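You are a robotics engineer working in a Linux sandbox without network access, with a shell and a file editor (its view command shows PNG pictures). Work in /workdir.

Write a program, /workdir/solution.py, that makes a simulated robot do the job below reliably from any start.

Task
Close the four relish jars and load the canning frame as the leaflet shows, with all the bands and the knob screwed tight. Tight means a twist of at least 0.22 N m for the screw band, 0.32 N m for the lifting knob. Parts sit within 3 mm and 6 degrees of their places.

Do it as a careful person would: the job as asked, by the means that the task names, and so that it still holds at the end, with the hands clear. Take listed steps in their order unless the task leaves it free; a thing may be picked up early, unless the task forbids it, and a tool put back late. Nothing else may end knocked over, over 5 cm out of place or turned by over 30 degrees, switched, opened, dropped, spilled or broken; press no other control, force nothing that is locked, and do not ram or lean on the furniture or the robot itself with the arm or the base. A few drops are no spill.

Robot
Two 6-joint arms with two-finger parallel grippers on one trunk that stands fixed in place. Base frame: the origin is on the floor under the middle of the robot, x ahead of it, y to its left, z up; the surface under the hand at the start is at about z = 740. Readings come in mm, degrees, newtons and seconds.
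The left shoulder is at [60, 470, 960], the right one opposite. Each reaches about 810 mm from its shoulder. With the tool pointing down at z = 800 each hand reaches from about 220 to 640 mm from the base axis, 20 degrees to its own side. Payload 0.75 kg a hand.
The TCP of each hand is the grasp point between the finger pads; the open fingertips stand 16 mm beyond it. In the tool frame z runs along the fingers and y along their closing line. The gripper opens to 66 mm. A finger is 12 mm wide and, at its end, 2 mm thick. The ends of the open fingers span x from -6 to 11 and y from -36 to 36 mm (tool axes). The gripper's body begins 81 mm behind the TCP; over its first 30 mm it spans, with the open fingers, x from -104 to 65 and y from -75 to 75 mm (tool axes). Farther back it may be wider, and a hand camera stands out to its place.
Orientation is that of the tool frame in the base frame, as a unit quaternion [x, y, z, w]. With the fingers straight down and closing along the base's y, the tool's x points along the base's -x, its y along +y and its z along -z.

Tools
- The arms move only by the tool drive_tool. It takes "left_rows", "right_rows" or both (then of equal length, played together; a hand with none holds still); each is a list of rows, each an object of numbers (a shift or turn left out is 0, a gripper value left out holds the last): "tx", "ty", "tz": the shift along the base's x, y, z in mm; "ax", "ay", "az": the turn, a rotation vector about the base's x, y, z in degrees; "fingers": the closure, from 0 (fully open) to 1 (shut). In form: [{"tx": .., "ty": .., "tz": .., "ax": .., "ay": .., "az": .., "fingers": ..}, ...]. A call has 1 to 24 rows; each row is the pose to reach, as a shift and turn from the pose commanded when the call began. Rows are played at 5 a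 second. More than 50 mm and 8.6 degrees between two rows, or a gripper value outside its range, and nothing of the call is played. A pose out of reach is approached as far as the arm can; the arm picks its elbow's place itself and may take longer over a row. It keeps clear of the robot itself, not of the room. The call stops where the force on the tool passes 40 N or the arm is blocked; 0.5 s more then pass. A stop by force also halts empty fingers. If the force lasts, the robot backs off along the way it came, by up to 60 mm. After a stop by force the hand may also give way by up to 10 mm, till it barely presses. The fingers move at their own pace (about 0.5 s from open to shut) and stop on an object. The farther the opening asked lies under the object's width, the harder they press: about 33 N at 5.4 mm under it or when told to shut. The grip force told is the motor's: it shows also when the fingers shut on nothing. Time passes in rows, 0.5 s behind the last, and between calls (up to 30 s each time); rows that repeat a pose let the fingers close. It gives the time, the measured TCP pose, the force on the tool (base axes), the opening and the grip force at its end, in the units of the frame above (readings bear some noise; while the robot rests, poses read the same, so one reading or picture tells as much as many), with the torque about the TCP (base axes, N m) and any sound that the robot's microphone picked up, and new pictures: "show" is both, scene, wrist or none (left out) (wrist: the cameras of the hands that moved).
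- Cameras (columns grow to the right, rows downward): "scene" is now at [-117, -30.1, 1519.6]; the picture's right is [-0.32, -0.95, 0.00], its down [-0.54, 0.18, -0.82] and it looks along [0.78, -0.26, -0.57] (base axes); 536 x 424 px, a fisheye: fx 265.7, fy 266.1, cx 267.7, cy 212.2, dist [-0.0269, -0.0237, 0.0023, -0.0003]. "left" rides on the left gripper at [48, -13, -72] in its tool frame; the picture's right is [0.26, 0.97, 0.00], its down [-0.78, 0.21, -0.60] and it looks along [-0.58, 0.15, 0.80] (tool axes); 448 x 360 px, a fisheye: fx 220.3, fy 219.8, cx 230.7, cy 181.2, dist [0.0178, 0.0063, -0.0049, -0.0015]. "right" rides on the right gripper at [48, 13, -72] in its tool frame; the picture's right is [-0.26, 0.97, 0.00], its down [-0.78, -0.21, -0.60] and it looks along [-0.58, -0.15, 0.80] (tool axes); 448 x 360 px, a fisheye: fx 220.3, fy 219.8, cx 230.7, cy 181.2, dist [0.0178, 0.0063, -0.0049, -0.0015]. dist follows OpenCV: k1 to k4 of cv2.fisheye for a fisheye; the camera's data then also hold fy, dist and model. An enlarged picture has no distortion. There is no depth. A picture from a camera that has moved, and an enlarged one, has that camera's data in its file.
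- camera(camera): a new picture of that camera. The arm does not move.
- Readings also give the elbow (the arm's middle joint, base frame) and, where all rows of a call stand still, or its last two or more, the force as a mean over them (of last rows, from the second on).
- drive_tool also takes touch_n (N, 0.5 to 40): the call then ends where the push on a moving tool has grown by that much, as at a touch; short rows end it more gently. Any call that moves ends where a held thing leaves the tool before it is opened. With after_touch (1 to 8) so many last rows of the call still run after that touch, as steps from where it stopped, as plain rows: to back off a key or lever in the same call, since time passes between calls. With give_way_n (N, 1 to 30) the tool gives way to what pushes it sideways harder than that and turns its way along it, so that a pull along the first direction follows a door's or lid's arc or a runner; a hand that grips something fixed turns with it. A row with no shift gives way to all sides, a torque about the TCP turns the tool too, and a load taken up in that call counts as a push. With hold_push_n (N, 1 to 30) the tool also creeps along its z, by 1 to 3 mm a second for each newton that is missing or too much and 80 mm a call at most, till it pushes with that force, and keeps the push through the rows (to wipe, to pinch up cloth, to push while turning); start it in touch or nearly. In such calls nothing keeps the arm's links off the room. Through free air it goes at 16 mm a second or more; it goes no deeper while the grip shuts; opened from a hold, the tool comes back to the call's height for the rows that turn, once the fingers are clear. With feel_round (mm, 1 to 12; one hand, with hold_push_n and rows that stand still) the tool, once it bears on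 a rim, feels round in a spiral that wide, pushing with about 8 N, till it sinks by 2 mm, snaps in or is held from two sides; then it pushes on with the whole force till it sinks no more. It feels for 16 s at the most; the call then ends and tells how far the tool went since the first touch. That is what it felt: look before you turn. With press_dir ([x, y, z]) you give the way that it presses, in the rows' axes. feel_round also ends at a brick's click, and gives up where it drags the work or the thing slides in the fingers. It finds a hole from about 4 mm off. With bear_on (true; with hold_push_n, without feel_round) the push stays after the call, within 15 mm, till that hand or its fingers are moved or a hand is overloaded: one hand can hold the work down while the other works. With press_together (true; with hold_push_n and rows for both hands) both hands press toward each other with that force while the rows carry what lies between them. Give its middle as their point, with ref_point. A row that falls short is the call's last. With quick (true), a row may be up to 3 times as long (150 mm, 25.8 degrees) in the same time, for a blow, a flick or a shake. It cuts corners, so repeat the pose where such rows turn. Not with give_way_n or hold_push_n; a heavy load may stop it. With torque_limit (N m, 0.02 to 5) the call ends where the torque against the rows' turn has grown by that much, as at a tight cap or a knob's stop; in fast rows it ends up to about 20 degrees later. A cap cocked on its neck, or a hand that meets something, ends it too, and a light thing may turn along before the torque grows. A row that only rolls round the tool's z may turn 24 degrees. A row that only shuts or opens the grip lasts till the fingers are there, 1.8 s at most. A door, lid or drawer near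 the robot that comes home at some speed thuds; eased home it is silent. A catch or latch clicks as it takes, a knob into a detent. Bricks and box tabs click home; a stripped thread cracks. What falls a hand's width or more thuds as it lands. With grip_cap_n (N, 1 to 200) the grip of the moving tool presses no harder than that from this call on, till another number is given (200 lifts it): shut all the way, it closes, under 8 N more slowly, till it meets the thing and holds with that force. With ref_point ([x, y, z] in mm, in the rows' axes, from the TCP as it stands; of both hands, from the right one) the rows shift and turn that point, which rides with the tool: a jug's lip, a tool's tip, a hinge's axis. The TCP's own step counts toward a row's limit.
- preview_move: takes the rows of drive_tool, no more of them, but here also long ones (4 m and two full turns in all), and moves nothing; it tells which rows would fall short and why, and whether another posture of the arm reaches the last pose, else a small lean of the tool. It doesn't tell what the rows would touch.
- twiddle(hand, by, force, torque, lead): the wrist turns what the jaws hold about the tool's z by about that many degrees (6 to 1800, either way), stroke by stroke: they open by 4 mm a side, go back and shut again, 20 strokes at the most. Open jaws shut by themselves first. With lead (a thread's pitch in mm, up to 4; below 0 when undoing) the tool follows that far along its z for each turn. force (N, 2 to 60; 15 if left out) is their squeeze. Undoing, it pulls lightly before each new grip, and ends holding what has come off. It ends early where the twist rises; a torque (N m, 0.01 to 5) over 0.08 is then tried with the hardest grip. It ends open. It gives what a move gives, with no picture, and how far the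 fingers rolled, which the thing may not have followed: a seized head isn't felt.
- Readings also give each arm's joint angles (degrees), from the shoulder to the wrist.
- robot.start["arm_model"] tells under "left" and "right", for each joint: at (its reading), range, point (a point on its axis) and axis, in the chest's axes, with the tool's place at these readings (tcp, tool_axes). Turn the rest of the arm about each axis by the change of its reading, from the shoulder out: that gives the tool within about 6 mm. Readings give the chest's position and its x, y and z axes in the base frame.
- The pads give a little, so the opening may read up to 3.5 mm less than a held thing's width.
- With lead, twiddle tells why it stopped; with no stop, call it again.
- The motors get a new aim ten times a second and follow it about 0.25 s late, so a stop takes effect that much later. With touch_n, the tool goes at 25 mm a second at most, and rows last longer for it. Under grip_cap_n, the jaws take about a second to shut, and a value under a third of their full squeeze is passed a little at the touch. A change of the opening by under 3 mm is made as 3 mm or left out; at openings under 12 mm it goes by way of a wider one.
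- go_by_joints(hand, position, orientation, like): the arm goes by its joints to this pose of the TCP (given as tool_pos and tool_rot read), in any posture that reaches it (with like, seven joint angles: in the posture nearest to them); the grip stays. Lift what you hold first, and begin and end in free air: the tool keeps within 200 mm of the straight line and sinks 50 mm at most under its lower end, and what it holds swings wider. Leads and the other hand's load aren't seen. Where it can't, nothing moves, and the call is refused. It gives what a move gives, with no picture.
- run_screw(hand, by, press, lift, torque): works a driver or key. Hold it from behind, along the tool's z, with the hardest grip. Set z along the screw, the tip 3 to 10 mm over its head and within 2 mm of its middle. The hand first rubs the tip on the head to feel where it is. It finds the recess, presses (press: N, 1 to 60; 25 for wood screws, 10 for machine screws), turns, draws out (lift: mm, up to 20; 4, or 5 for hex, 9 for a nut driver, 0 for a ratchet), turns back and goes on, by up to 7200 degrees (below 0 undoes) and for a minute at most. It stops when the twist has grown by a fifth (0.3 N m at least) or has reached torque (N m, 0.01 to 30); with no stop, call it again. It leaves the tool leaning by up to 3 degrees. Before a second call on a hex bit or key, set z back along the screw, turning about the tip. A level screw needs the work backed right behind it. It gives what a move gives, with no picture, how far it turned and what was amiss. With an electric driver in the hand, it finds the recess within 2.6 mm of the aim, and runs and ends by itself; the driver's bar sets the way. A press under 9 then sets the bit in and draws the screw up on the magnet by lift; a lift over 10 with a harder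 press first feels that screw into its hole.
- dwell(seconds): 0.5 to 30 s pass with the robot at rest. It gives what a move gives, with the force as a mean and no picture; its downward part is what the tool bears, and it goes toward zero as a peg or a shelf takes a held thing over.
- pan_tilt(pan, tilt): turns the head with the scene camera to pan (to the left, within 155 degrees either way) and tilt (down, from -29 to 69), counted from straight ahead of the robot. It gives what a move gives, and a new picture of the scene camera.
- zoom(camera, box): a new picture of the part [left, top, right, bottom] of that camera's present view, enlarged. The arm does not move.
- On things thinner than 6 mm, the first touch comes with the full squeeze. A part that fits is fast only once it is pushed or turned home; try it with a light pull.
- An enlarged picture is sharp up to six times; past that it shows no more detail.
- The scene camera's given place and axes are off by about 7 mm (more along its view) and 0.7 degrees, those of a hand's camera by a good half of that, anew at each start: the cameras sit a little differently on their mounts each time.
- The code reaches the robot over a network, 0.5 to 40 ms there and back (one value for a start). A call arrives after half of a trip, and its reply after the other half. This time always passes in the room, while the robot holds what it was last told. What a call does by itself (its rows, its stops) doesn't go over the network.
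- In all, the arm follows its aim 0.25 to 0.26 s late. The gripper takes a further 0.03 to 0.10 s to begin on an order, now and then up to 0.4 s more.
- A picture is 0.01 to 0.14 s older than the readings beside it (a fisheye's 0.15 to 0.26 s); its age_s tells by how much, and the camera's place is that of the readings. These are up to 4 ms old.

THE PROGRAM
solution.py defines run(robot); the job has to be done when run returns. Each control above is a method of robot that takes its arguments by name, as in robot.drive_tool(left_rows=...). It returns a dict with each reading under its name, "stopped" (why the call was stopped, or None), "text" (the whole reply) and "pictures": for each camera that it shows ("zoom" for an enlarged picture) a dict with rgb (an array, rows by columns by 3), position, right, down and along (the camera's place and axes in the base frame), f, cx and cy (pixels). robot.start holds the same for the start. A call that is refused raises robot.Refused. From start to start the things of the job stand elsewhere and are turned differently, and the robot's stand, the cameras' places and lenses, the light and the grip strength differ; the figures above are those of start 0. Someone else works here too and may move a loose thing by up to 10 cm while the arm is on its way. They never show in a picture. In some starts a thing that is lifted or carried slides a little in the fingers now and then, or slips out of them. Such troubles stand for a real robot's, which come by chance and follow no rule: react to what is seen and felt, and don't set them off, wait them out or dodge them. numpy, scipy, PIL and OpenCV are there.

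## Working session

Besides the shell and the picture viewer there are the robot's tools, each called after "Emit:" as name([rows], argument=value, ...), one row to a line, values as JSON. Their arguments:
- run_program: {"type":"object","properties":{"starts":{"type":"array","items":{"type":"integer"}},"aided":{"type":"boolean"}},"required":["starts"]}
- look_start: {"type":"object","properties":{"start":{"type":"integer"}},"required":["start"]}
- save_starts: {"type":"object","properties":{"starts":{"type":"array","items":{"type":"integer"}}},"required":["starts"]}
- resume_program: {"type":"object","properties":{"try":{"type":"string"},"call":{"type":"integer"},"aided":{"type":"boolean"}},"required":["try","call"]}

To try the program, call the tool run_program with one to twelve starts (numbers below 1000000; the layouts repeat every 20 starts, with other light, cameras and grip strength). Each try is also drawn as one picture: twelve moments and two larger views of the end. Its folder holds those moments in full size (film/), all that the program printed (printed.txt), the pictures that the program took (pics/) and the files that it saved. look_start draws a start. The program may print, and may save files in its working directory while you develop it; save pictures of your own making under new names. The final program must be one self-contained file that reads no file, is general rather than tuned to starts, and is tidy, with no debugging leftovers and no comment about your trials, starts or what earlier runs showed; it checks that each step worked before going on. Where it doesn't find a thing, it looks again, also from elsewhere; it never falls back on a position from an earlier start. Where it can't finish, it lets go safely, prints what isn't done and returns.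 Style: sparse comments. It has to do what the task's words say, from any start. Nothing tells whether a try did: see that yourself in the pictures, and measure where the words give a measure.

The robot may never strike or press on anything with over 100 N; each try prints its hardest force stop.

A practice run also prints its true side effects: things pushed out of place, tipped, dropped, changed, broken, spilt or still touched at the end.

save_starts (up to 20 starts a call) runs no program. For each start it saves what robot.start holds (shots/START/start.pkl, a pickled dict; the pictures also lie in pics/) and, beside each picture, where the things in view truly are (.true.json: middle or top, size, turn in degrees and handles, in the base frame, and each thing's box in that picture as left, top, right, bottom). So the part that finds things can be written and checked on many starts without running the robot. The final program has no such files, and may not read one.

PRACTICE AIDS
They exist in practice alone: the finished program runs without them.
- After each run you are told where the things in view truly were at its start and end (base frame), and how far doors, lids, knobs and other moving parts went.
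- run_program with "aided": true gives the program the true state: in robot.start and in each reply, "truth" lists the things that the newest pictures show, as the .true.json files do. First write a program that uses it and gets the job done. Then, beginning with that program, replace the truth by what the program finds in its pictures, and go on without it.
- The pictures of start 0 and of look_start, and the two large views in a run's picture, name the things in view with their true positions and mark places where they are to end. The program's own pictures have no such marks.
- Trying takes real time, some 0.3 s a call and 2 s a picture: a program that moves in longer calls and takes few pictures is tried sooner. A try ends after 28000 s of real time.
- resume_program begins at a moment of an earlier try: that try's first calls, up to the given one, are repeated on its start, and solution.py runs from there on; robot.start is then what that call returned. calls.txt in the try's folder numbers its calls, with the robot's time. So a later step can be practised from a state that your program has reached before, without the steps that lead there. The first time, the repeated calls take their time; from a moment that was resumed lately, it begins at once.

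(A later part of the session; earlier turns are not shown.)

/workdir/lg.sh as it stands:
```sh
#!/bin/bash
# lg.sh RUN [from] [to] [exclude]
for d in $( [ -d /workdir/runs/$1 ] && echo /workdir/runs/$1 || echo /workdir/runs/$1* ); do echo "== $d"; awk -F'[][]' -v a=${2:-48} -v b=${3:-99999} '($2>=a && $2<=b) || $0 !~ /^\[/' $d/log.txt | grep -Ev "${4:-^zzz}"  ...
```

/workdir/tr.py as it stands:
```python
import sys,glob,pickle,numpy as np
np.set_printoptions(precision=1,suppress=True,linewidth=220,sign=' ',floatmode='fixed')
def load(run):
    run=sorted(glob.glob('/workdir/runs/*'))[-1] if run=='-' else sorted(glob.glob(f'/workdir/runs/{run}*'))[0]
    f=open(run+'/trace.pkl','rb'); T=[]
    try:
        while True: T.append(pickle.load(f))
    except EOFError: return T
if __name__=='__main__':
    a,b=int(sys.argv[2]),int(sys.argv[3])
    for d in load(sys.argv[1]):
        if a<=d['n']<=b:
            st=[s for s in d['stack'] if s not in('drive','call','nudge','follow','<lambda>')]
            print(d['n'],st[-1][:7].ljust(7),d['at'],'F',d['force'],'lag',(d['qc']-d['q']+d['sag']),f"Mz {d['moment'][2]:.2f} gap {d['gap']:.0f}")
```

```bash
cd /workdir; cat src/b_shapes.py; cat dev/devlib.py; cat mk.sh; cat dev/load.py; cat dev/mock.py
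```

```text
# ---------------------------------------------------------------- the parts' shapes

GROUND, METAL, FLANK, GLASS, BLUE, YELLOW, RED, WHITE, GOLD, BLACK, SHADE, WOOD, MIRROR = range(13)
COLOURS = np.array([(1, 1, 1), (1.2, 1.1, 1.08), (.9, .85, .85), (1.12, 1.25, 1.18), (.35, .48, .8), (1.35, 1.1, .3),
                    (1.35, .45, .35), (1.9, 1.8, 1.7), (1.15, .88, .35), (.33, .3, .3), (.5, .5, .48), (1.2, .85, .55),
                    (.6, .6, .6)])


def circle(r, z, x=0.0, y=0.0, n=72):
    a = (np.arange(n) + .5) * 2 * np.pi / n
    c, s = np.cos(a), np.sin(a)
    return np.c_[x + r * c, y + r * s, np.full(n, z)], np.c_[-s, c, 0 * a]


def segment(a, b, n):
    a, b = np.array(a, float), np.array(b, float)
    return a + np.outer((np.arange(n) + .5) / n, b - a), np.tile(unit(b - a), (n, 1))


def flanks(eye, r, z0, z1, n):
    """The two outlines of an upright cylinder as seen from the eye."""
    spread = np.degrees(np.arccos(min(1.0, r / max(norm(eye[:2]), 1e-6))))
    sides = [r * heading(bearing(eye) + s * spread) for s in (-1, 1)]
    return [segment(p + z0 * UP, p + z1 * UP, n) for p in sides]


def fourfold(curves):
    turns = [rot((0, 0, 90 * k)).T for k in range(4)]
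    return [(P @ R, D @ R) for R in turns for P, D in curves]


class Shape:
    """Edges and materials of a part; its origin is the middle of its underside."""
    GRAIN = 0.2

    def __init__(self, radius, height, sections, curves, cylinders=(), solid=None):
        self.radius, self.height, self.cylinders, self.solid = radius, height, cylinders, solid
        self.curves = curves
        self.grid = np.zeros((int(height / self.GRAIN) + 3, int(radius / self.GRAIN) + 3), np.uint8)
        for material, outline in sections:
            if len(outline) == 4 and np.isscalar(outline[0]):
                r0, r1, z0, z1 = outline
                outline = [(r0, z0), (r1, z0), (r1, z1), (r0, z1)]
            corners = np.round((np.array(outline) / self.GRAIN + (0, 1)) * 16).astype(np.int32)
            cv2.fillPoly(self.grid, [corners], material, shift=4)

    def edges(self, eye):
        curves = self.curves + [c for wall in self.cylinders for c in flanks(eye, *wall)]
        return np.vstack([c[0] for c in curves]), np.vstack([c[1] for c in curves])

    def material(self, P):
        rows = np.clip(P[..., 2] / self.GRAIN + 1.5, 0, self.grid.shape[0] - 1).astype(int)
        cols = np.minimum(np.hypot(P[..., 0], P[..., 1]) / self.GRAIN + .5, self.grid.shape[1] - 1).astype(int)
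        found = self.grid[rows, cols]
        if self.solid:
            found = np.maximum(found, self.solid(P[..., 0], np.abs(P[..., 1]), P[..., 2]))
        return found


def square(half, z, n=24):
    return fourfold([segment((half, -half, z), (half, half, z), n)])


def hub(r, z0, z1):
    return [(FLANK, (4.7, r, z0, z1)), (METAL, [(4.7, z1), (r, z1), (7, z1 - 3)]),
            (SHADE, [(0, z0), (5.4, z0), (5.4, z1 - 1.2), (4.6, z1 - .5), (4.1, z1 - 1.2), (4.1, z0 + 1), (0, z0 + 1)])]


def base_solid(x, y, z):
    out = np.maximum(np.abs(x), y)
    return BLUE * ((out < 85) & (z > 0) & (z < 15.5) & ((z < 4) | (out > 82)))


def plate_solid(x, y, z):
    inset = np.minimum(81 - np.maximum(np.abs(x), y), np.hypot(np.abs(x) - PITCH, y - PITCH) - 28.8)
    return np.where(inset < 30 - z, FLANK, METAL) * ((inset > 0) & (z > 28) & (z < 30) & (np.hypot(x, y) > 4.6))


def cross_solid(x, y, z):
    inset = np.minimum(83.3 - np.maximum(np.abs(x), y), 8 - np.minimum(np.abs(x), y))
    return np.where(inset < 3 - z, FLANK, METAL) * ((inset > 0) & (z > 0) & (z < 3) & (np.hypot(x, y) > 5))


def rails_solid(x, y, z):
    return WOOD * ((np.abs(np.abs(x) - 11) < 3) & (y < 144) & (z > 0) & (z < 8))


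def leaflet_solid(x, y, z):
    return WHITE * ((np.abs(x - z / 6 - 2) < 2) & (y < 214) & (z > 0) & (z < 300))


def finger_shape(gap):
    """Both fingers, with the origin between their tips."""
    tip = np.array([(-2, 0, 0), (8.5, 0, 0), (8.5, .1, 0), (-2, .1, 0)])
    root = np.array([(-13.5, 2.9, -36), (19.1, 2.9, -36), (16.2, 13.9, -36), (-13.5, 13.9, -36)])

    def solid(x, y, z):
        t = -z / 36
        across = (y - gap / 2 - 2.9 * t) / (.1 + 10.9 * np.maximum(t, 0))
        return BLACK * ((t > 0) & (t < 1.6) & (across > 0) & (across < 1) & (x > -2 - 11.5 * t)
                        & (x < 8.5 + (10.6 - 2.9 * across) * t))

    curves = []
    for mirror in ((1, 1, 1), (1, -1, 1)):
        a, b = ((P + (0, gap / 2, 0)) * mirror for P in (tip, root))
        curves += [segment(a[k], b[k], 20) for k in range(4)] + [segment(a[k], a[k + 1], 6) for k in (0, 2)]
    return Shape(80, 1, [], curves, solid=solid)


PITCH = 41.0
SQUARE = ("base", "plate", "cross")
SHAPES = {
    "base": Shape(121, 118, [(MIRROR, [(0, 4), (4, 4), (4, 116), (3, 118), (0, 118)]),
                             (METAL, [(0, 115), (3, 118), (0, 118)])],
                  square(85, 0, 40) + square(85, 15.5, 40) + fourfold([segment((85, 85, 0), (85, 85, 15.5), 3)])
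                  + [circle(3, 118, n=12)], [(4, 30, 115, 14)], base_solid),
    "plate": Shape(115, 50, hub(9.9, 30, 50), square(81, 28) + square(81, 30)
                   + [circle(r, 49.7, n=30) for r in (4.7, 9.8)]
                   + fourfold([circle(28.8, z, PITCH, PITCH, 36) for z in (28, 30)]),
                   [(9.9, 30, 50, 6)], plate_solid),
    "jar": Shape(29, 75, [(GLASS, [(0, 0), (28.2, 0), (28.2, 54.3), (23.7, 65), (23.7, 71.4), (19.3, 71.4),
                                   (19.3, 75), (17.05, 75), (17.05, 50), (0, 50)]),
                          (YELLOW, (27.2, 28.2, 4, 52.5)), (SHADE, (17.05, 17.65, 66.2, 74.4)),
                          (YELLOW, (0, 17.75, 40, 66.2))],
                 [circle(*c) for c in ((28.2, 4), (28.2, 52.5), (28.2, 54.3), (23.7, 71.4), (17.05, 74.4),
                                       (16.9, 66.2), (19.3, 74.4))], [(28.2, 6, 52.5, 14), (23.7, 65, 71.4, 3)]),
    "ring": Shape(24, 4, [(RED, (19.7, 23.6, 0, 4))], [circle(r, z) for r in (19.7, 23.6) for z in (.4, 3.6)]),
    "lid": Shape(24, 12, [(WHITE, [(0, 0), (16, 0), (16, 6.5), (23.4, 6.5), (23.4, 11.5), (22.7, 12), (0, 12)])],
                 [circle(23.4, 6.5), circle(23.4, 11.5)], [(23.4, 6.5, 11.5, 3)]),
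    "band": Shape(28, 19, [(GOLD, [(24, 0), (26.8, 0), (26.8, 18.4), (26.3, 19), (17.85, 19), (17.85, 16.5),
                                   (24, 16.5)]), (SHADE, (0, 23.8, 0, .5))],
                  [circle(*c) for c in ((26.8, .2), (26.8, 18.4), (17.85, 18.6), (17.85, 16.5))],
                  [(26.8, 0, 18.4, 8)]),
    "cross": Shape(90, 18, hub(12, 0, 18),
                   fourfold([segment((14, y, z), (83.3, y, z), 14) for y in (-8, 8) for z in (0, 3)]
                            + [segment((83.3, -8, z), (83.3, 8, z), 4) for z in (0, 3)])
                   + [circle(r, 17.7, n=40) for r in (4.7, 11.9)], [(12, 4, 17, 6)], cross_solid),
    "knob": Shape(20, 24, [(BLACK, [(0, 0), (9.5, 0), (9.5, 12), (18.2, 12), (18.2, 19.5), (14.8, 24), (0, 24)])],
                  [circle(9.5, 0, n=40), circle(18.2, 12), circle(18.2, 19.5), circle(14.8, 24)],
                  [(18.2, 12, 19.5, 5), (9.5, 0, 12, 4)]),
    "rails": Shape(145, 8, [], [segment((x, -144, z), (x, 144, z), 60) for x in (-14, -8, 8, 14) for z in (0, 8)]
                   + [segment((x - 3, y, 8), (x + 3, y, 8), 10) for x in (-11, 11) for y in (-144, 144)],
                   solid=rails_solid),
    "leaflet": Shape(215, 60, [], [segment((0, -214, 0), (0, 214, 0), 30)]
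                     + [segment((0, y, 0), (10, y, 60), 20) for y in (-214, 214)], solid=leaflet_solid),
}


# ---------------------------------------------------------------- keeping clear

class Bulk:
    """The room a thing takes: upright tubes (r0, r1, z0, z1) and boxes (two corners)."""

    def __init__(self, tubes=(), boxes=()):
        self.tubes, self.boxes = tubes, np.array(boxes, float).reshape(-1, 2, 3)
        self.radius = max([t[1] for t in tubes] + [norm(np.abs(b[:, :2]).max(0)) for b in self.boxes])
        rims = [circle(r, z, n=int(r) + 6)[0] for _, r, *heights in tubes for z in heights]
        self.points = np.vstack(rims + [lattice(*b, 12) for b in self.boxes if self.radius < 150] + [(0, 0, 0)])

    def distance(self, P):
        r, z = np.hypot(P[:, 0], P[:, 1]), P[:, 2]
        gaps = [(np.maximum(r - r1, r0 - r if r0 else -r1), np.maximum(z0 - z, z - z1)) for r0, r1, z0, z1 in self.tubes]
        gaps += [np.maximum(low - P, P - high).T for low, high in self.boxes]
        return min(float(np.min(np.linalg.norm(np.maximum(g, 0), axis=0) + np.minimum(np.max(g, 0), 0))) for g in gaps)


def lattice(low, high, step):
    ticks = [np.linspace(a, b, int(np.ceil((b - a) / step)) + 1) for a, b in zip(low, high)]
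    return np.stack(np.meshgrid(*ticks), -1).reshape(-1, 3)


@lru_cache(maxsize=None)
def hand_points(opening):
    """Points on the fingers, the camera and the gripper's body, in the tool's frame."""
    depth = (-81, -45, -20, 16)
    fingers = []
    for z in np.linspace(-81, 16, 21):
        x0, x1, y0, y1 = (np.interp(z, depth, v) for v in ((-32, -28, -14, -2.5), (32, 29, 19, 9), (3, 3, 2.5, 0),
                                                           (36, 23, 14, 1.5)))
        fingers.append(lattice((x0, y0, z), (x1, y1, z), 8) + (0, opening / 2, 0))
    fingers = np.vstack(fingers)
    return np.vstack([fingers, fingers * (1, -1, 1), lattice((32, -32, -81), (66, 32, -62), 10),
                      lattice((-38, -76, -81), (38, 76, -81), 10), lattice((-106, -28, -81), (-38, 28, -81), 10),
                      lattice((-40, -76, -115), (66, 76, -115), 30), lattice((-122, -28, -145), (-122, 28, -100), 30),
                      lattice((-40, -40, -230), (40, 40, -160), 80)])


def furniture(right, left):
    """The rails, the wall, and the leaflet that leans on it between these two edges."""
    return Bulk([], [[(x - 3, -144, 0), (x + 3, 144, 8)] for x in (-11, 11)] + [[(366, -1500, 0), (600, 1500, 900)]]
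                + [[(294 + z / 6.5, right, z), (400, left, z + 52)] for z in range(0, 300, 50)])


# The rails are the landmark of the table: its top, the leaflet and the wall are given from their middle.
TOP = np.array([(-80, -630), (370, 470)])
BULKS = {
    "base": Bulk([(0, 4.1, 0, 118)], [[(-85, -85, 0), (85, 85, 15.5)]]),
    "plate": Bulk([(0, 9.9, 30, 50)], [[(-81, -81, 0), (81, 81, 30)]]),
    "jar": Bulk([(0, 28.2, 0, 57), (0, 23.7, 57, 75)]),
    "ring": Bulk([(19.7, 23.6, 0, 4)]),
    "lid": Bulk([(0, 16.5, 0, 6), (0, 23.4, 6, 12)]),
    "band": Bulk([(0, 26.8, 0, 19)]),
    "cross": Bulk([(0, 12, 0, 18)], [[(-83.3, -8, 0), (83.3, 8, 3)], [(-8, -83.3, 0), (8, 83.3, 3)]]),
    "knob": Bulk([(0, 9.5, 0, 12), (0, 18.2, 12, 24)]),
    "rails": furniture(-400, 220),
}


def clearance(P, parts, enough=40.0):
    """How far these points stay from the parts, up to a distance that is enough."""
    low, high = P[:, :2].min(0), P[:, :2].max(0)
    for part in parts:
        bulk, middle = part.bulk, part.at[:2]
        if norm(np.clip(middle, low, high) - middle) < bulk.radius + enough + 20:
            enough = min(enough, bulk.distance(apply(inv(part.pose), P)))
    return enough


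import pickle, os, time, base64, traceback, copy
np.set_printoptions(precision=1,suppress=True,linewidth=200)
KIND={'canning frame base':'base','jar spacer plate':'plate','corn relish jar':'jar','sealing ring':'ring','jar lid':'lid','hold-down cross':'cross','screw band':'band','lifting knob':'knob'}
class Spy:
    def __init__(s,r): s.r=r; s.n=0; s.start=r.start; s.Refused=r.Refused; s.last=r.start; s.truth=r.start.get('truth'); s.clock=0
    def __getattr__(s,name):
        f=getattr(s.r,name)
        def g(**k):
            rep=f(**k); s.n+=1; s.last=rep; s.clock=rep.get('clock',s.clock)
            if rep.get('truth'): s.truth=rep['truth']
            if rep.get('stopped') or rep.get('sound'): log('STOP',rep.get('stopped'),rep.get('sound'))
            return rep
        return g
G={'troubles':0,'max':3,'stop':None}
class Halt(Exception): pass
def log(*a):
    with open('log.txt','a') as f: print(f'[{G["spy"].n}]',*[round(x,2) if isinstance(x,float) else x for x in a],file=f)
def tr(kind,at):
    c=[t for t in G['spy'].truth or [] if KIND.get(t['name'])==kind]
    return min(c,key=lambda t:norm(t['centre'][:2]-at[:2])) if c else None
def err(p):
    t=tr(p.kind,p.at)
    if not t or norm(t['centre'][:2]-p.at[:2])>45+90*(p.kind=='base'): return ''
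    return f"err {apply(p.pose,(0,0,p.shape.height/2))-t['centre']} tilt {tilt_of(p.pose):.0f}/{t['tilt']}"+(f" yaw {wrap(yaw_of(p.pose)-t['yaw']-45*(p.kind=='cross'),90):.1f}" if p.kind in SQUARE else '')
def draw(view,outlines,name):
    im=np.clip(view.rgb*110,0,255).astype(np.uint8)[...,::-1].copy()
    im[view.clear==0]=im[view.clear==0]//4*3+np.uint8([30,0,30])
    for o in outlines:
        if not len(o) or o.view is not view: continue
        P,uv,n,g=o.project(); _,_,off,cl=o.measure(4)
        for p,f,c in zip(uv,off,cl):
            cv2.circle(im,(int(p[0]*16),int(p[1]*16)),14,(0,255,0) if abs(f)<1.5 and c>.3 else (255,0,255),-1,cv2.LINE_AA,4)
    cv2.putText(im,f'{G["spy"].n} {name}',(4,14),0,.5,(0,255,255),1)
    os.makedirs('dbg',exist_ok=True); cv2.imwrite(f'dbg/{G["spy"].n:04d}_{name}.jpg',im,[cv2.IMWRITE_JPEG_QUALITY,88])
def note(tag,*a):
    if tag in('measure','grip'):
        part,loose,O,views,share=a
        if len(views)>1 or views[0].q is None: return
        draw(views[0],O,f'{tag}_{part.kind}'); h=views[0].owner.held
        log(tag,part.kind,f'{share:.2f}',offset(part.pose,loose[part][0])[[0,1,2,5]],err(part),*(['| held',f'{agreement(O,[h]):.2f}',offset(h.pose,loose[h][0])[:3],err(h)] if h in loose and tag!='grip' else []),*([inv(views[0].owner.pose)[:3]@part.pose[:,3]] if tag=='grip' else []))
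    elif tag=='checkpoint':
        checkpoint(G['job'],a[0])
        if a[0]==G['stop']: raise Halt()
    elif tag=='trouble':
        log('TROUBLE',a[0],[f'{f.name}' for f in traceback.extract_tb(a[0].__traceback__)][2:]); G['troubles']+=1; print(G['spy'].n,'trouble',a[0])
        if G['troubles']>=G['max']: raise Halt()
    else: log(tag,*a)
def checkpoint(b,tag):
    def plain(o): return {k:v for k,v in o.__dict__.items() if k not in('lens','held','robot','shape','on','bulk')}
    ix=lambda p: b.parts.index(p) if p in b.parts else None
    d=dict(arms=[plain(a) for a in b.arms],held=[ix(a.held) for a in b.arms],head=plain(b.head),job={k:v for k,v in b.__dict__.items() if k not in('robot','left','right','arms','head','parts')},
           parts=[plain(p) for p in b.parts],leaflet=[p.bulk.boxes[-1][:,1] for p in b.of('rails')],on=[ix(p.on) for p in b.parts],n=b.robot.n,lens=[{**o.lens.__dict__,'rgb':None,'clear':None} for o in (b.left,b.right,b.head)])
    os.makedirs('ck',exist_ok=True); pickle.dump(d,open(f'ck/{tag}.pkl','wb')); log('CHECKPOINT',tag,f'clock {b.robot.clock} real {time.time()-G["t0"]:.0f}'); G['last']=tag
    if tag[:4] in('band','cros','knob','end'): log('JUDGE',judge())
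def restore(robot,d):
    b=Job.__new__(Job); b.robot=robot; robot.n=d['n']; b.__dict__.update(d['job'])
    def new(c,x): o=c.__new__(c); o.__dict__.update(x); return o
    b.left,b.right=b.arms=tuple(new(Arm,x) for x in d['arms']); b.head=new(Head,d['head']); b.parts=[new(Part,{**Part(x['kind'],None).__dict__,**x}) for x in d['parts']]
    for e in d.get('leaflet',[]): b.one('rails').bulk=furniture(*e)
    for p,k in zip(b.parts,d['on']): p.on=None if k is None else b.parts[k]
    for o,l in zip((b.left,b.right,b.head),d['lens']): o.robot=robot; o.lens=new(View,l)
    for a,h in zip(b.arms,d['held']): a.held=None if h is None else b.parts[h]
    return b
_call=Arm.call
def traced(s,name,**k):
    rep=_call(s,name,**k); st=[f.name for f in traceback.extract_stack()[:-1]]; st=st[st.index('run')+1:] if 'run' in st else st
    G['pending']=(s,dict(n=s.robot.n,side=s.side,stack=st,clock=rep['clock'],q=s.q,raw=np.array(rep[s.side+'_joint angles'])[s.JOINTS],reading=s.reading,command=s.command,pose=s.pose,at=s.at,force=s.force,moment=s.moment,gap=s.gap,squeeze=s.squeeze,sense=s.sense,held=s.held and s.held.kind,sag=s.sag(s.pose),text=rep['text'].split('\n')[0][:0]+str(rep['stopped'] or rep['text'][-200:]).replace('\n',' ') if rep['stopped'] or 'out of reach' in rep['text'] else ''))
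    return rep
_drive=Arm.drive
def drive(s,*a,**k):
    try: return _drive(s,*a,**k)
    finally:
        if G.get('pending'):
            d=G.pop('pending')[1]; d['qc']=s.q_command
            with open('trace.pkl','ab') as f: pickle.dump(d,f)
            if d['text']: log('TEXT',d['text'])
Arm.call,Arm.drive=traced,drive
BLOB=None
def go(job): job.work()
def run(robot):
    robot=G['spy']=Spy(robot); G['t0']=time.time()
    job=G['job']=restore(robot,pickle.loads(base64.b64decode(BLOB))) if BLOB else Job(robot)
    try:
        if not BLOB:
            job.begin()
            for p in job.parts: log(p.kind,p.at,err(p))
            log('leaflet',job.one('rails').bulk.boxes[-1][:,1]); note('checkpoint','begun')
        go(job)
    except Halt: pass
    except Exception: log(traceback.format_exc()); print(traceback.format_exc()[-300:])
    print('last',G.get('last'),'real',round(time.time()-G['t0'])); checkpoint(job,'end')
def judge():
    T=G['spy'].truth or []; by=lambda k:[t for t in T if KIND.get(t['name'])==k]; c=lambda t:np.array(t['centre'],float); out=[]
    for ref in ('base','plate'):
        if by(ref):
            B=standing(*c(by(ref)[0]),by(ref)[0]['yaw']); rel=[apply(inv(B),c(j)) for j in by('jar')]
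            out.append(f"jars/{ref} "+' '.join(f"{norm(np.abs(r[:2])-41):.1f}" for r in rel if norm(r[:2])<70))
    if by('base'):
        b=by('base')[0]
        for k in ('plate','cross','knob'):
            for t in by(k):
                if norm((c(t)-c(b))[:2])<30: out.append(f"{k} {norm((c(t)-c(b))[:2]):.1f} z{c(t)[2]:.1f} t{t['tilt']} y{wrap(t['yaw']-b['yaw'],90):.0f}")
    for k in ('ring','lid','band'):
        s=[f"{norm((c(t)-c(j))[:2]):.1f}/z{c(t)[2]:.1f}/t{t['tilt']}"+(f"/a{wrap(t['yaw']-j['yaw']):.0f}" if k=='band' else '') for j in by('jar') for t in by(k) if norm((c(t)-c(j))[:2])<20]
        if s: out.append(k+' '+' '.join(s))
    return ' | '.join(out)
import zlib
_vinit=View.__init__
def vinit(s,picture,grey=None): _vinit(s,picture,grey); s.crc=zlib.crc32(np.ascontiguousarray(picture['rgb']).tobytes()); s.grey=grey
View.__init__=vinit
_fit=fit
def fit(views,loose,others=(),spans=(8,6,4,3,2,2)):
    if len(views)==1 and getattr(views[0],'q',None) is not None and all(isinstance(p,Part) and p.kind!='fingers' for p in loose):
        v=views[0]; P=list(loose)+[p for p in others if p not in loose]
        with open('fits.pkl','ab') as f: pickle.dump(dict(n=G['spy'].n,stack=[x.name for x in traceback.extract_stack()[-7:-1]],crc=v.crc,grey=v.grey,pose=v.pose,mask=zlib.compress(v.clear.tobytes()),spans=spans,
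            parts=[(p.kind,p.pose,p.level,P.index(p.on) if p.on in P else None) for p in P],loose=list(loose.values()),held=P.index(v.owner.held) if v.owner.held in P else None,tool=v.owner.pose,gap=v.owner.gap,
            truth=[{k:t[k] for k in('name','centre','yaw','tilt')} for t in G['spy'].truth or [] if t['name'] in KIND]),f)
    return _fit(views,loose,others,spans)
#!/bin/bash
# mk.sh "python overrides" [RUN TAG]
cd /workdir
cat src/[a-g]_*.py dev/devlib.py > solution.py
if [ -n "$2" ]; then f=$(ls runs/$2*/ck/$3.pkl); echo "BLOB='$(base64 -w0 $f)'" >> solution.py; python -c "import pickle;print('$f call',pickle.load(open('$f','rb'))['n'])"; fi
if [ -f "dev/$1.py" ]; then cat dev/$1.py >> solution.py; else echo "$1" >> solution.py; fi
python -m py_compile solution.py
import os,glob,json,pickle,sys,time,traceback
for f in sorted(glob.glob('src/[a-g]_*.py')): exec(open(f).read())
exec(open('dev/devlib.py').read().split('_call=Arm.call')[0])
def note(*a): pass
class R: pass
def load(run,tag):
    return restore(R(),pickle.load(open(f'runs/{run}/ck/{tag}.pkl','rb')))
import zlib
from PIL import Image
def stream(f):
    out=[]
    with open(f,'rb') as h:
        while True:
            try: out.append(pickle.load(h))
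            except EOFError: return out
_idx={}
def picture(run,crc):
    if run not in _idx:
        c=f'tmp/crc_{run}.pkl'
        if not os.path.exists(c): pickle.dump({zlib.crc32(np.ascontiguousarray(np.array(Image.open(f).convert('RGB'))).tobytes()):f for f in glob.glob(f'runs/{run}/pics/*.png')},open(c,'wb'))
        _idx[run]=pickle.load(open(c,'rb'))
    f=_idx[run].get(crc)
    if not f: return None
    d=json.load(open(f[:-4]+'.json')); d['rgb']=np.array(Image.open(f).convert('RGB')); return d
def rebuild(run,r):
    p=picture(run,r['crc'])
    if p is None: return None
    v=View(p,r['grey']); v.pose=r['pose']; v.clear=np.frombuffer(zlib.decompress(r['mask']),np.uint8).reshape(v.clear.shape).copy()
    P=[Part(k,T) for k,T,l,o in r['parts']]
    for p,(k,T,l,o) in zip(P,r['parts']): p.level=l; p.on=None if o is None else P[o]
    return v,P,dict(zip(P,r['loose']))
def true_of(r,p):
    c=[t for t in r['truth'] if KIND.get(t['name'])==p.kind]
    t=min(c,key=lambda t:norm(t['centre'][:2]-p.at[:2])) if c else None
    return t if t and norm(t['centre'][:2]-p.at[:2])<25 else None
import os,glob,json,pickle,sys,time,traceback
for f in sorted(glob.glob('src/[a-g]_*.py')): exec(open(f).read())
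exec(open('dev/util.py').read())
V=len(sys.argv)==2
L=[]
judge=lambda:0
def note(tag,*a):
    if V and tag in('fetch','drag','trouble'): print(tag,*a)
    if tag=='fetch': L.append(f"{a[0][0]}{'' if a[3] else a[2][0].upper()}{a[4].lean:.0f}")
    if tag=='drag': L.append(f"DRAG{a[2][0]}{a[3].lean:.0f}>{norm((a[0]+a[1])[:2]-(60,470)):.0f}")
    if tag=='trouble' and 'no way' in str(a[0]):
        tb=a[0].__traceback__
        while tb.tb_next: tb=tb.tb_next
        v=tb.tb_frame.f_locals; arm=v['arm']
        L.append(str([(k,X[:3,3].round(),arm.angles(X)[0][3:].round(),round(arm.angles(X)[1]),round(clearance(apply(X,v['points']),v['self'].of('rails'),9))) for k,X in(('from',arm.pose),('start',v['start']),('end',v['end']),('T',v['T']))]).replace('array','')+str([f.name for f in traceback.extract_tb(a[0].__traceback__)][2:]))
    if tag=='trouble': L.append(f'!!{a[0]}'); raise SystemError
class MArm(Arm):
    def follow(s,path,rest=1,fingers=None):
        if fingers is not None: s.gap=66*(1-fingers)
        for T in path:
            if s.strain(T,1)==np.inf: L.append(f'?reach{s.angles(T)[0][3:].round()},{s.angles(T)[1]:.0f}'); break
        for T in path[:-3]:
            if s.job.dragging: break
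            O=[p for p in s.job.parts if p is not s.held and not(s.held and s.held.kind in('plate','cross','knob') and p.kind=='base') and not (s.held and s.held.kind=='jar' and p.kind in('plate',))]
            c=[(clearance(apply(T,s.points()),[p],5),p.kind) for p in O]
            if min(c)[0]<-.5: L.append(f'?hit:{min(c)[1]}{min(c)[0]:.0f}:{traceback.extract_stack()[-2].name}/{traceback.extract_stack()[-3].name}'); break
        s.pose=path[-1]
    def jump(s,T): s.pose=T
    def settle(s,p,*a): s.pose=frame(p-s.at)@s.pose
    def lower(s,p,*a):
        p=p.copy(); n=traceback.extract_stack()[-2].name; p[2]+={'set_down':7,'push_home':5,'touch':5}.get(n,0); s.settle(p); return True
    def bear(s,*a): pass
    wiggle=relax=nudge=load=bear
    def steps_for(s,*a): return 0
    twist=.5
    def held_down(s): return True
    def set_fingers(s,o,*a):
        s.gap=o or HOLDS[s.job.kind].gap; s.job.dragging=(o==0 and s.job.kind=='base')
class MJob(Job):
    dragging=False
    def look(s,*a,**k): pass
    def check_grip(s,arm): arm.held.pose=arm.pose@arm.grip
    def close_on(s,arm,part,*a): s.kind=part.kind; return super().close_on(arm,part,*a)
    def grip_to_turn(s,part): s.kind=part.kind; super().grip_to_turn(part)
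    tries=0
    def misfit(s,part,*a,**k):
        if part.kind=='plate': s.tries+=1; return 9*UP*(s.tries<3),UP
        return np.zeros(3),UP
    def swivel(s,*a): s.dragging=True; super().swivel(*a); s.dragging=False; L.append(f'swivel{180-tilt_of(s.left.pose):.0f}')
    def compare(s,*a,**k): return 1
    def survey(s): 
        for a in s.arms: s.park(a)
    def turn(s,part,*a):
        s.left.pose=s.left.pose@frame(R=rot((0,0,2*STROKE)))
        for t in range(0,360,30):
            c=clearance(apply(s.left.pose@frame(R=rot((0,0,t))),hand_points(53)),s.of('rails'),5)
            if c<4: L.append(f'?sweep{c:.0f}'); break
        part.level=TABLE+LEVELS[part.kind]
    def let_go(s,part): s.left.gap=HOLDS[part.kind].opening-3; s.left.pose=up(s.left.pose,24); part.pose=upright(part.pose,part.level)
    def twist_band(s,band,side): s.left.pose=up(s.left.pose,20); return .4
class R: pass
for n in map(int,sys.argv[1:]):
    r=R(); r.start=pickle.load(open(f'shots/{n}/start.pkl','rb'))
    T=[]
    for f in glob.glob(f'shots/{n}/pics/*.true.json'):
        d=json.load(open(f)); d=d if isinstance(d,list) else d.get('things',d)
        for p in truth_parts([t for t in d if t['name'] in KIND]):
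            if all(norm(p.at-q.at)>2 for q in T): T.append(p)
    j=MJob(r); j.left,j.right=j.arms=tuple(MArm(r,s) for s in('left','right'))
    for a in j.arms: a.job=j; a.parked=True
    m=np.mean([p.at for p in T if p.kind=='ring'],0); c=[p.at for p in T if p.kind=='cross'][0]
    rails=Part('rails',standing(round((m[0]-425)/50)*50+425,m[1]-8)); j.parts=[rails]+T
    LEAF={18:-65,19:-76,3:-95,5:-79,7:-94,8:-57,0:-81,1:-114,10:-65,11:-126,14:-76,15:-96}; mid=LEAF.get(n,-90)
    for f in sorted(glob.glob('runs/*/ck/begun.pkl')):
        if f>'runs/064' and int(f.split('start')[1].split('/')[0])%20==n:
            d=pickle.load(open(f,'rb')); e=np.mean([p['pose'][:3,3] for p in d['parts'] if p['kind']=='ring'],0)-m
            rails.pose=standing(*([p['pose'][:3,3] for p in d['parts'] if p['kind']=='rails'][0]-e)[:2])
            if d.get('leaflet'): mid=np.mean(d['leaflet'][0])
    if n==3: rails.pose=standing(425,100)
    rails.bulk=furniture(mid-219,mid+219)
    rng=np.random.default_rng(n)
    for p in T:
        if p.kind=='ring' and p.tilt>3: p.pose=nudged(up(p.pose,5),np.r_[0,0,0,0,p.tilt*np.sign(p.at[0]-rails.at[0]),0])
    for f in sorted(glob.glob('runs/*/ck/begun.pkl')):
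        if f>'runs/064' and int(f.split('start')[1].split('/')[0])%20==n:
            d=pickle.load(open(f,'rb'))
            if len(d['parts'])==21:
                j.parts=[Part(p['kind'],p['pose']) for p in d['parts']]; j.one('rails').bulk=rails.bulk
    for k,cnt in j.COUNTS.items():
        while len(j.of(k))<cnt:
            p=Part(k,standing(*(rails.at[:2]+rng.uniform((-25,-560),(300,-200)))))
            if clearance(apply(p.pose,BULKS[k].points),j.parts)>22 and norm(p.at[:2]-(60,-470))<705: j.parts.append(p)
    L.clear(); t=time.time()
    a=topview(j,str(n))
    try:
        for a_ in j.arms[::-1]:
            a_.picture=lambda: a_.pose
            L.append('sw'+','.join(f"{norm((X[:3,3]-a_.shoulder)[:2]):.0f}" for X in list(j.sweep(a_))))
        if not os.environ.get('DRY'): j.work()
    except SystemError: pass
    print(n,rails.at[:2].round(),f'{time.time()-t:.0f}s',' '.join(L),j.one('base').at[:2].round(),flush=True)
    cv2.imwrite(f'tmp/lay{n}a.png',a); cv2.imwrite(f'tmp/lay{n}b.png',topview(j,str(n)))
```

```bash
cd /workdir; ls runs | tail -14; grep -h "at grasp" runs/064*/log.txt | sed -E 's/Grasp\(facing=[^,]*, lean=([0-9.]*),[^)]*\)/\1/' | python -c "
import sys,re,collections,numpy as np
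D=collections.defaultdict(list)
for l in sys.stdin:
    m=re.match(r'\[\d+\] at grasp (\w+) (\S+) \[(.*?)\] \[(.*?)\]',l)
    if not m: print(l); continue
    D[m[1]].append([float(x) for x in m[3].split()])
for k,v in D.items():
    v=np.array(v); print(k,len(v),'xy',np.percentile(np.hypot(v[:,0],v[:,1]),[50,90,100]).round(1),'z',np.percentile(v[:,2],[0,10,25,50,75,90,100]).round(1))
"; grep -h -A0 "peck" runs/064*/log.txt | awk '{print $3}' | sort | uniq -c; for r in runs/064*; do echo $r $(grep peck $r/log.txt | awk '{print $3}' | uniq -c | awk '{printf "%s%s ",$2,$1}'); done
```

```text
063_start7
063_start8
064_start0
064_start1
064_start12
064_start13
064_start16
064_start17
064_start2
064_start3
064_start4
064_start6
064_start8
064_start9
base 37 xy [0.8 1.7 2.1] z [-5.4 -2.8 -1.6 -0.8 -0.2  0.2  0.4]
plate 15 xy [1.  1.7 1.8] z [-1.3 -1.2 -1.  -0.2  0.   0.2  0.3]
jar 52 xy [0.7 1.7 3.4] z [-2.9 -1.5 -1.  -0.4  0.1  0.3  0.4]
ring 74 xy [0.7 1.6 2.8] z [-3.  -1.6 -0.9 -0.2  0.2  0.4  1.4]
lid 56 xy [0.8 2.  2.4] z [-4.7 -2.7 -1.3 -0.4  0.   0.2  0.4]
band 47 xy [0.9 2.  3.3] z [-3.2 -2.1 -1.4 -0.9 -0.2  0.2  0.4]
cross 18 xy [1.3 2.1 3. ] z [-4.1 -3.3 -2.5 -0.8 -0.7 -0.1  0.4]
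knob 15 xy [0.9 2.2 2.5] z [-3.1 -1.9 -1.4 -1.1 -0.7 -0.2  0.3]
     82 
     24 band
      7 cross
     40 jar
     37 plate
runs/064_start0 plate1 jar4
runs/064_start1 plate1 jar4 band4 cross1
runs/064_start12 plate1 jar4 band4 cross1
runs/064_start13 plate5 jar4 band4 cross1
runs/064_start16 plate1 jar4 band4 cross1
runs/064_start17 plate1
runs/064_start2 plate1 jar4
runs/064_start3 plate5
runs/064_start4 plate1 jar4 band4 cross1
runs/064_start6 plate18 jar4 band4 cross2
runs/064_start8 plate1 jar4
runs/064_start9 plate1 jar4
```

```bash
cd /workdir; grep -H -E "TROUBLE" runs/064*/log.txt | sed -E 's/runs.064_//; s/.log.txt//' | cut -c1-190; grep -h "peck plate" runs/064_start6/log.txt | head -24
```

```text
start0:[431] TROUBLE the fingers missed the ring ['place_ring', 'fetch', 'take', 'close_on']
start0:[450] TROUBLE the fingers missed the ring ['place_ring', 'fetch', 'take', 'close_on']
start0:[468] TROUBLE the fingers missed the ring ['place_ring', 'fetch', 'take', 'close_on']
start0:[583] TROUBLE there is no free spot for the lid ['place_lid', 'fetch', 'set_down']
start0:[584] TROUBLE there is no free spot for the lid ['set_down']
start0:[585] TROUBLE there is no free spot for the lid ['set_down']
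start12:[1539] TROUBLE the fingers missed the cross ['place_cross', 'fetch', 'take', 'close_on']
start13:[174] TROUBLE the jar does not lie in the fingers as it should ['place_jar', 'fetch', 'take', 'check_grip']
start13:[435] TROUBLE the ring is not where it was ['place_ring', 'fetch', 'take', 'close_on', '<lambda>', 'look']
start13:[818] TROUBLE the lid does not sit as it should ['check_lid', 'detach']
start16:[273] TROUBLE the base is not where it was ['place_jar', 'drag', 'look_at_frame', 'look']
start16:[708] TROUBLE stopped in row 9 (right hand): the held thing left the tool; the commanded pose is now the measured one ['place_lid', 'fetch', 'set_down', 'travel', 'follow', 'drive', 
start16:[1474] TROUBLE stopped in row 14 (right hand): the held thing left the tool; the commanded pose is now the measured one ['place_cross', 'fetch', 'set_down', 'travel', 'follow', 'driv
start17:[95] TROUBLE the plate does not lie in the fingers as it should ['place_plate', 'fetch', 'take', 'check_grip']
start17:[98] TROUBLE something lies on the free spot ['set_down']
start17:[101] TROUBLE something lies on the free spot ['set_down']
start17:[103] TROUBLE stopped in row 16 (left hand): the held thing left the tool; the commanded pose is now the measured one ['set_down', 'travel', 'follow', 'drive', 'drive']
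start17:[203] TROUBLE the plate does not sit as it should ['check_plate', 'detach']
start17:[210] TROUBLE the plate is out of reach ['place_plate', 'fetch']
start2:[462] TROUBLE there is no free spot for the ring ['place_ring', 'fetch', 'set_down']
start2:[463] TROUBLE there is no free spot for the ring ['set_down']
start2:[464] TROUBLE there is no free spot for the ring ['set_down']
start2:[465] TROUBLE there is no free spot for the ring ['set_down']
start2:[466] TROUBLE there is no free spot for the ring ['set_down']
start2:[467] TROUBLE there is no free spot for the ring ['set_down']
start3:[179] TROUBLE the base is not where it was ['check_plate', 'misfit', 'look_at_frame', 'look']
start3:[190] TROUBLE the base is not where it was ['check_plate', 'misfit', 'look_at_frame', 'look']
start3:[201] TROUBLE the base is not where it was ['check_plate', 'misfit', 'look_at_frame', 'look']
start3:[212] TROUBLE the base is not where it was ['check_plate', 'misfit', 'look_at_frame', 'look']
start3:[223] TROUBLE the base is not where it was ['check_plate', 'misfit', 'look_at_frame', 'look']
start3:[234] TROUBLE the base is not where it was ['check_plate', 'misfit', 'look_at_frame', 'look']
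start4:[76] TROUBLE stopped in row 6 (left hand): the held thing left the tool; the commanded pose is now the measured one ['place_plate', 'bring', 'sight_from', 'travel', 'follow', 'drive',
start4:[419] TROUBLE stopped in row 8 (left hand): the held thing left the tool; the commanded pose is now the measured one ['place_ring', 'bring', 'sight_from', 'travel', 'follow', 'drive',
start4:[448] TROUBLE the ring is not where it was ['place_ring', 'fetch', 'take', 'close_on', '<lambda>', 'look']
start4:[842] TROUBLE the lid does not sit as it should ['check_lid', 'detach']
start4:[1604] TROUBLE stopped in row 22 (right hand): the held thing left the tool; the commanded pose is now the measured one ['place_cross', 'fetch', 'set_down', 'travel', 'follow', 'drive
start6:[210] TROUBLE the plate does not go in ['place_plate', 'insert']
start6:[1662] TROUBLE the fingers missed the cross ['place_cross', 'fetch', 'take', 'close_on']
start8:[385] TROUBLE stopped in row 2 (left hand): the force on the tool passed its limit at 40 N (the readings are from after the stop); the commanded pose is now the measured one ['place_r
start8:[405] TROUBLE stopped in row 5 (left hand): the force on the tool passed its limit at 57 N (the readings are from after the stop); the commanded pose is now the measured one ['place_r
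start8:[633] TROUBLE there is no free spot for the lid ['place_lid', 'fetch', 'set_down']
start8:[634] TROUBLE there is no free spot for the lid ['set_down']
start8:[635] TROUBLE there is no free spot for the lid ['set_down']
start8:[636] TROUBLE there is no free spot for the lid ['set_down']
start9:[287] TROUBLE stopped in row 6 (left hand): the held thing left the tool; the commanded pose is now the measured one ['place_jar', 'bring', 'sight_from', 'travel', 'follow', 'drive', 
start9:[707] TROUBLE something lies on the free spot ['place_lid', 'fetch', 'set_down']
start9:[708] TROUBLE there is no free spot for the lid ['set_down']
start9:[709] TROUBLE there is no free spot for the lid ['set_down']
start9:[710] TROUBLE there is no free spot for the lid ['set_down']
start9:[711] TROUBLE there is no free spot for the lid ['set_down']
[109] peck plate [0. 0.] [ 2.4 -2.5 86.3] [-0.1 -0.7  7.3]
[116] peck plate [2.6 0. ] [ 5.9 -1.2 85.5] [ 3.8 -4.6  8.2]
[121] peck plate [1.3 2.3] [ 1.7  2.2 85.9] [ 2.2 -2.2  6.4]
[127] peck plate [-1.3  2.3] [ 0.4  1.  85.8] [ 2.2 -1.1  9.4]
[135] peck plate [-2.6  0. ] [-0.3 -2.5 85.5] [ 5.  -5.4 12.8]
[139] peck plate [-1.3 -2.3] [ 0.1 -4.1 85.3] [ 0.3 -0.3  5.3]
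[144] peck plate [ 1.3 -2.3] [ 2.7 -3.1 85.4] [ 2.1 -3.1  9.5]
[150] peck plate [5.2 0. ] [ 7.8 -1.2 85.2] [ 1.3 -2.8  8.1]
[156] peck plate [4.2 3.1] [ 6.6  1.6 85.1] [ 1.2 -1.   6.6]
[160] peck plate [1.6 4.9] [ 3.6  4.  85.5] [ 2.  -2.9  6.7]
[167] peck plate [-1.6  4.9] [ 1.1  3.6 85.5] [ 1.5 -2.1 10.9]
[173] peck plate [-4.2  3.1] [-1.7  0.9 85.5] [ 3.7 -2.  10.4]
[181] peck plate [-5.2  0. ] [-2.9 -0.3 85.4] [ 2.8 -1.1  7.3]
[190] peck plate [-4.2 -3.1] [-2.4 -5.  85.5] [ 1.1 -1.3  6.1]
[196] peck plate [-1.6 -4.9] [ 0.  -6.1 85.5] [ 1.3 -2.6  8.8]
[202] peck plate [ 1.6 -4.9] [ 3.5 -6.5 85.7] [ 0.5 -1.5 13.8]
[209] peck plate [ 4.2 -3.1] [ 5.4 -5.6 85.8] [-2.6  1.7  6.7]
[255] peck plate [0. 0.] [-0.2  0.4 73.2] [ 0.1  1.  -0.9]
```

```bash
cd /workdir; ./lg.sh 064_start6 85 110 'JUDGE|CHECK|stock' | cut -c1-220; ./lg.sh 064_start6 210 262 'JUDGE|CHECK|stock' | cut -c1-220;  grep -B3 -A5 -m1 "peck plate" runs/064_start13/log.txt | cut -c1-200; grep -B3 -A5 -m1 "peck plate" runs/064_start3/log.txt | cut -c1-200; python tr.py 064_start6 100 112 | cut -c1-200
```

```text
== /workdir/runs/064_start6
[85] m base 0.93 [-0.7 0.3 1.3 0.8] err [8.8 2.2 1.3] yaw -0.2
[85] fetch plate [551.1 228.6 740. ] left True G(-30,20,0,0)
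[87] m plate 0.89 [0.1 0.1 1. 0.2] err [8.3 2.8 1. ] yaw 0.4
[89] m plate 0.78 [0.1 0.4 0.9 0. ] err [8.4 3.1 0.9] yaw 0.4
[97] at grasp plate G(-30,20,0,0) [-0. 0.1 0.2] [-0.9 0.2 1.2]
[100] grip plate 0.71 [0.1 0.5 1.6 0.3] err [8.8 2.9 1.1] tilt 1/0 yaw 0.4 [16. 0.5 46.4]
[102] m base 0.89 [-1.1 0.7 1.1 -0.2] err [7.9 2.9 1.1] yaw -0.4 | held 0.73 [0.4 0.3 -0.2] err [7.6 3.1 0.5] yaw -0.4
[104] m base 0.95 [-0. -0.1 0.8 0. ] err [7.9 2.8 0.8] yaw -0.4 | held 0.76 [-0.4 -0.4 0. ] err [7.3 3. 0.3] tilt 1/1 yaw -0.2
[109] peck plate [0. 0.] [2.4 -2.5 86.3] [-0.1 -0.7 7.3]
== /workdir/runs/064_start6
[210] TROUBLE the plate does not go in ['place_plate', 'insert']
[216] set down plate [0.4 -0.3 0.1] [-3.5 2. 9.3]
[225] fetch plate [534.8 205.9 740. ] left True G(-45,20,0,0)
[228] m plate 0.92 [0.1 0.2 1.1 0.2] err [8.1 3.3 1.1] yaw 0.1
[230] m plate 0.83 [0.3 -0.2 0.8 -0. ] err [8.4 3.1 0.8] yaw 0.1
[238] at grasp plate G(-45,20,0,0) [0.3 0.5 0. ] [-1.3 1.1 0.5]
[241] grip plate 0.74 [0.5 0.4 1.4 0.3] err [8.6 2.6 1.3] yaw 0.1 [15.9 0.5 46.3]
[243] m base 0.88 [-0.5 0.4 0.5 -0.2] err [7.6 2.5 0.5] yaw -0.5 | held 0.72 [-0.1 -0.2 -0.5] err [7.4 2.8 0.3] tilt 1/0 yaw -0.5
[245] m base 0.91 [-0.1 -0. 1.2 0.2] err [7.7 2.7 1.2] yaw -0.2 | held 0.73 [0.1 0.1 0.5] err [7.4 2.7 0.1] tilt 1/1 yaw -0.5
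[255] peck plate [0. 0.] [-0.2 0.4 73.2] [0.1 1. -0.9]
[262] home plate [1. -0.4 0.4] [-2.7 4.9 7.3]
[95] grip plate 0.71 [0.8 0.8 0.7 0.4] err [3.5 5.6 0.5] tilt 1/1 yaw 0.3 [12.2  1.  47.1]
[97] measure base 0.88 [-1.1  0.2 -0.   0. ] err [ 7.5  5.1 -0. ] tilt 0/0 yaw 0.4 | held 0.74 [-0.2 -0.5  0.1] err [4.8 5.7 0.1] tilt 0/0 yaw 0.6
[99] measure base 0.76 [-0.4  1.2  0.7 -0.2] err [7.1 6.2 0.7] tilt 0/0 yaw 0.2 | held 0.74 [0.2 0.1 0.3] err [4.6 5.  0.5] tilt 0/0 yaw 0.3
[103] peck plate [0. 0.] [ 1.8 -1.6 86. ] [ 2.  -1.5  7.6]
[108] peck plate [2.6 0. ] [ 3.9 -1.6 86.1] [ 2.7 -3.   5.9]
[115] peck plate [1.3 2.3] [ 2.8  0.4 85.9] [ 3.2 -4.  10.4]
[119] peck plate [-1.3  2.3] [ 0.5  0.9 86. ] [ 2.9 -3.5 10. ]
[129] peck plate [-2.6  0. ] [-2.7  0.2 72.1] [ 2.  -1.5 -0.7]
[135] home plate [ 0.6 -0.   0.2] [-0.9  1.8  9.1]
[92] grip plate 0.67 [-0.4  0.7  1.4  0.5] err [ 1.9 10.1  1.2] tilt 1/0 yaw 0.2 [21.3  0.3 43.8]
[94] measure base 0.89 [ 0.1  0.2 -0.3 -0.6] err [ 4.3  7.9 -0.3] tilt 0/0 yaw -0.2 | held 0.65 [-0.2 -0.4 -0.4] err [1.2 9.6 0.2] tilt 0/0 yaw 0.4
[96] measure base 0.95 [-0.9  1.1  1.   0.1] err [3.5 8.7 1. ] tilt 0/0 yaw -0.1 | held 0.64 [0.  0.3 0.1] err [ 1.6  9.  -0.1] tilt 2/1 yaw 0.1
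[106] peck plate [0. 0.] [ 1.7 -2.4 85. ] [-0.7 -0.9  9.8]
[111] peck plate [2.6 0. ] [ 4.8 -1.  85.1] [ 3.2 -2.6 10. ]
[116] peck plate [1.3 2.3] [ 3.3  1.5 85.2] [ 2.8 -1.2  6.6]
[124] peck plate [-1.3  2.3] [-0.4  1.4 85.7] [ 2.5 -2.9  4.7]
[136] peck plate [-2.6  0. ] [-2.1  0.  72.6] [ 3.4 -0.1  0.3]
[140] home plate [ 0.6 -0.4 11.6] [-6.   6.9  8.3]
101 travel  [ 514.5   29.8  901.7] F [-4.6  6.3 -2.4] lag [ 0.1  1.9 -1.8 -0.1  0.3 -0.2] Mz 0.03 gap 19
103 bring   [ 499.6   30.4  862.2] F [ 3.0 -3.3 -0.9] lag [ 0.1  0.7 -0.5 -0.1  0.2 -0.0] Mz -0.04 gap 19
105 move    [ 497.7   31.8  861.1] F [-1.1  1.5 -4.1] lag [ 0.0 -1.0 -1.1 -0.1  0.1 -0.2] Mz -0.01 gap 19
106 settle  [ 502.2   28.9  865.3] F [-2.9  3.3 -3.6] lag [-0.1 -0.1 -0.7 -0.2 -0.6  0.1] Mz 0.03 gap 19
107 lower   [ 503.6   27.2  864.0] F [-0.1  0.1  0.1] lag [ 0.1  1.1 -0.2 -0.3 -0.3  0.4] Mz 0.02 gap 19
108 lower   [ 504.2   26.2  861.3] F [-3.1  3.8  0.6] lag [ 0.0  1.3  0.1 -0.2  0.1  0.3] Mz -0.01 gap 19
109 lower   [ 504.3   26.3  861.3] F [-0.1 -0.7  7.3] lag [ 0.0  1.5  0.6 -0.2  0.2  0.0] Mz 0.03 gap 19
110 move    [ 501.0   28.9  863.2] F [-0.7  0.9 -5.0] lag [ 0.0 -1.6 -1.0 -0.1 -0.0 -0.1] Mz -0.03 gap 19
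111 settle  [ 504.4   27.5  864.5] F [ 3.7 -4.4 -2.4] lag [-0.1 -0.6 -0.7 -0.4  0.0  0.3] Mz 0.02 gap 19
112 settle  [ 503.7   28.8  865.4] F [-2.5  2.7 -4.6] lag [-0.1 -0.5 -0.7 -0.3  0.1  0.1] Mz -0.04 gap 19
```

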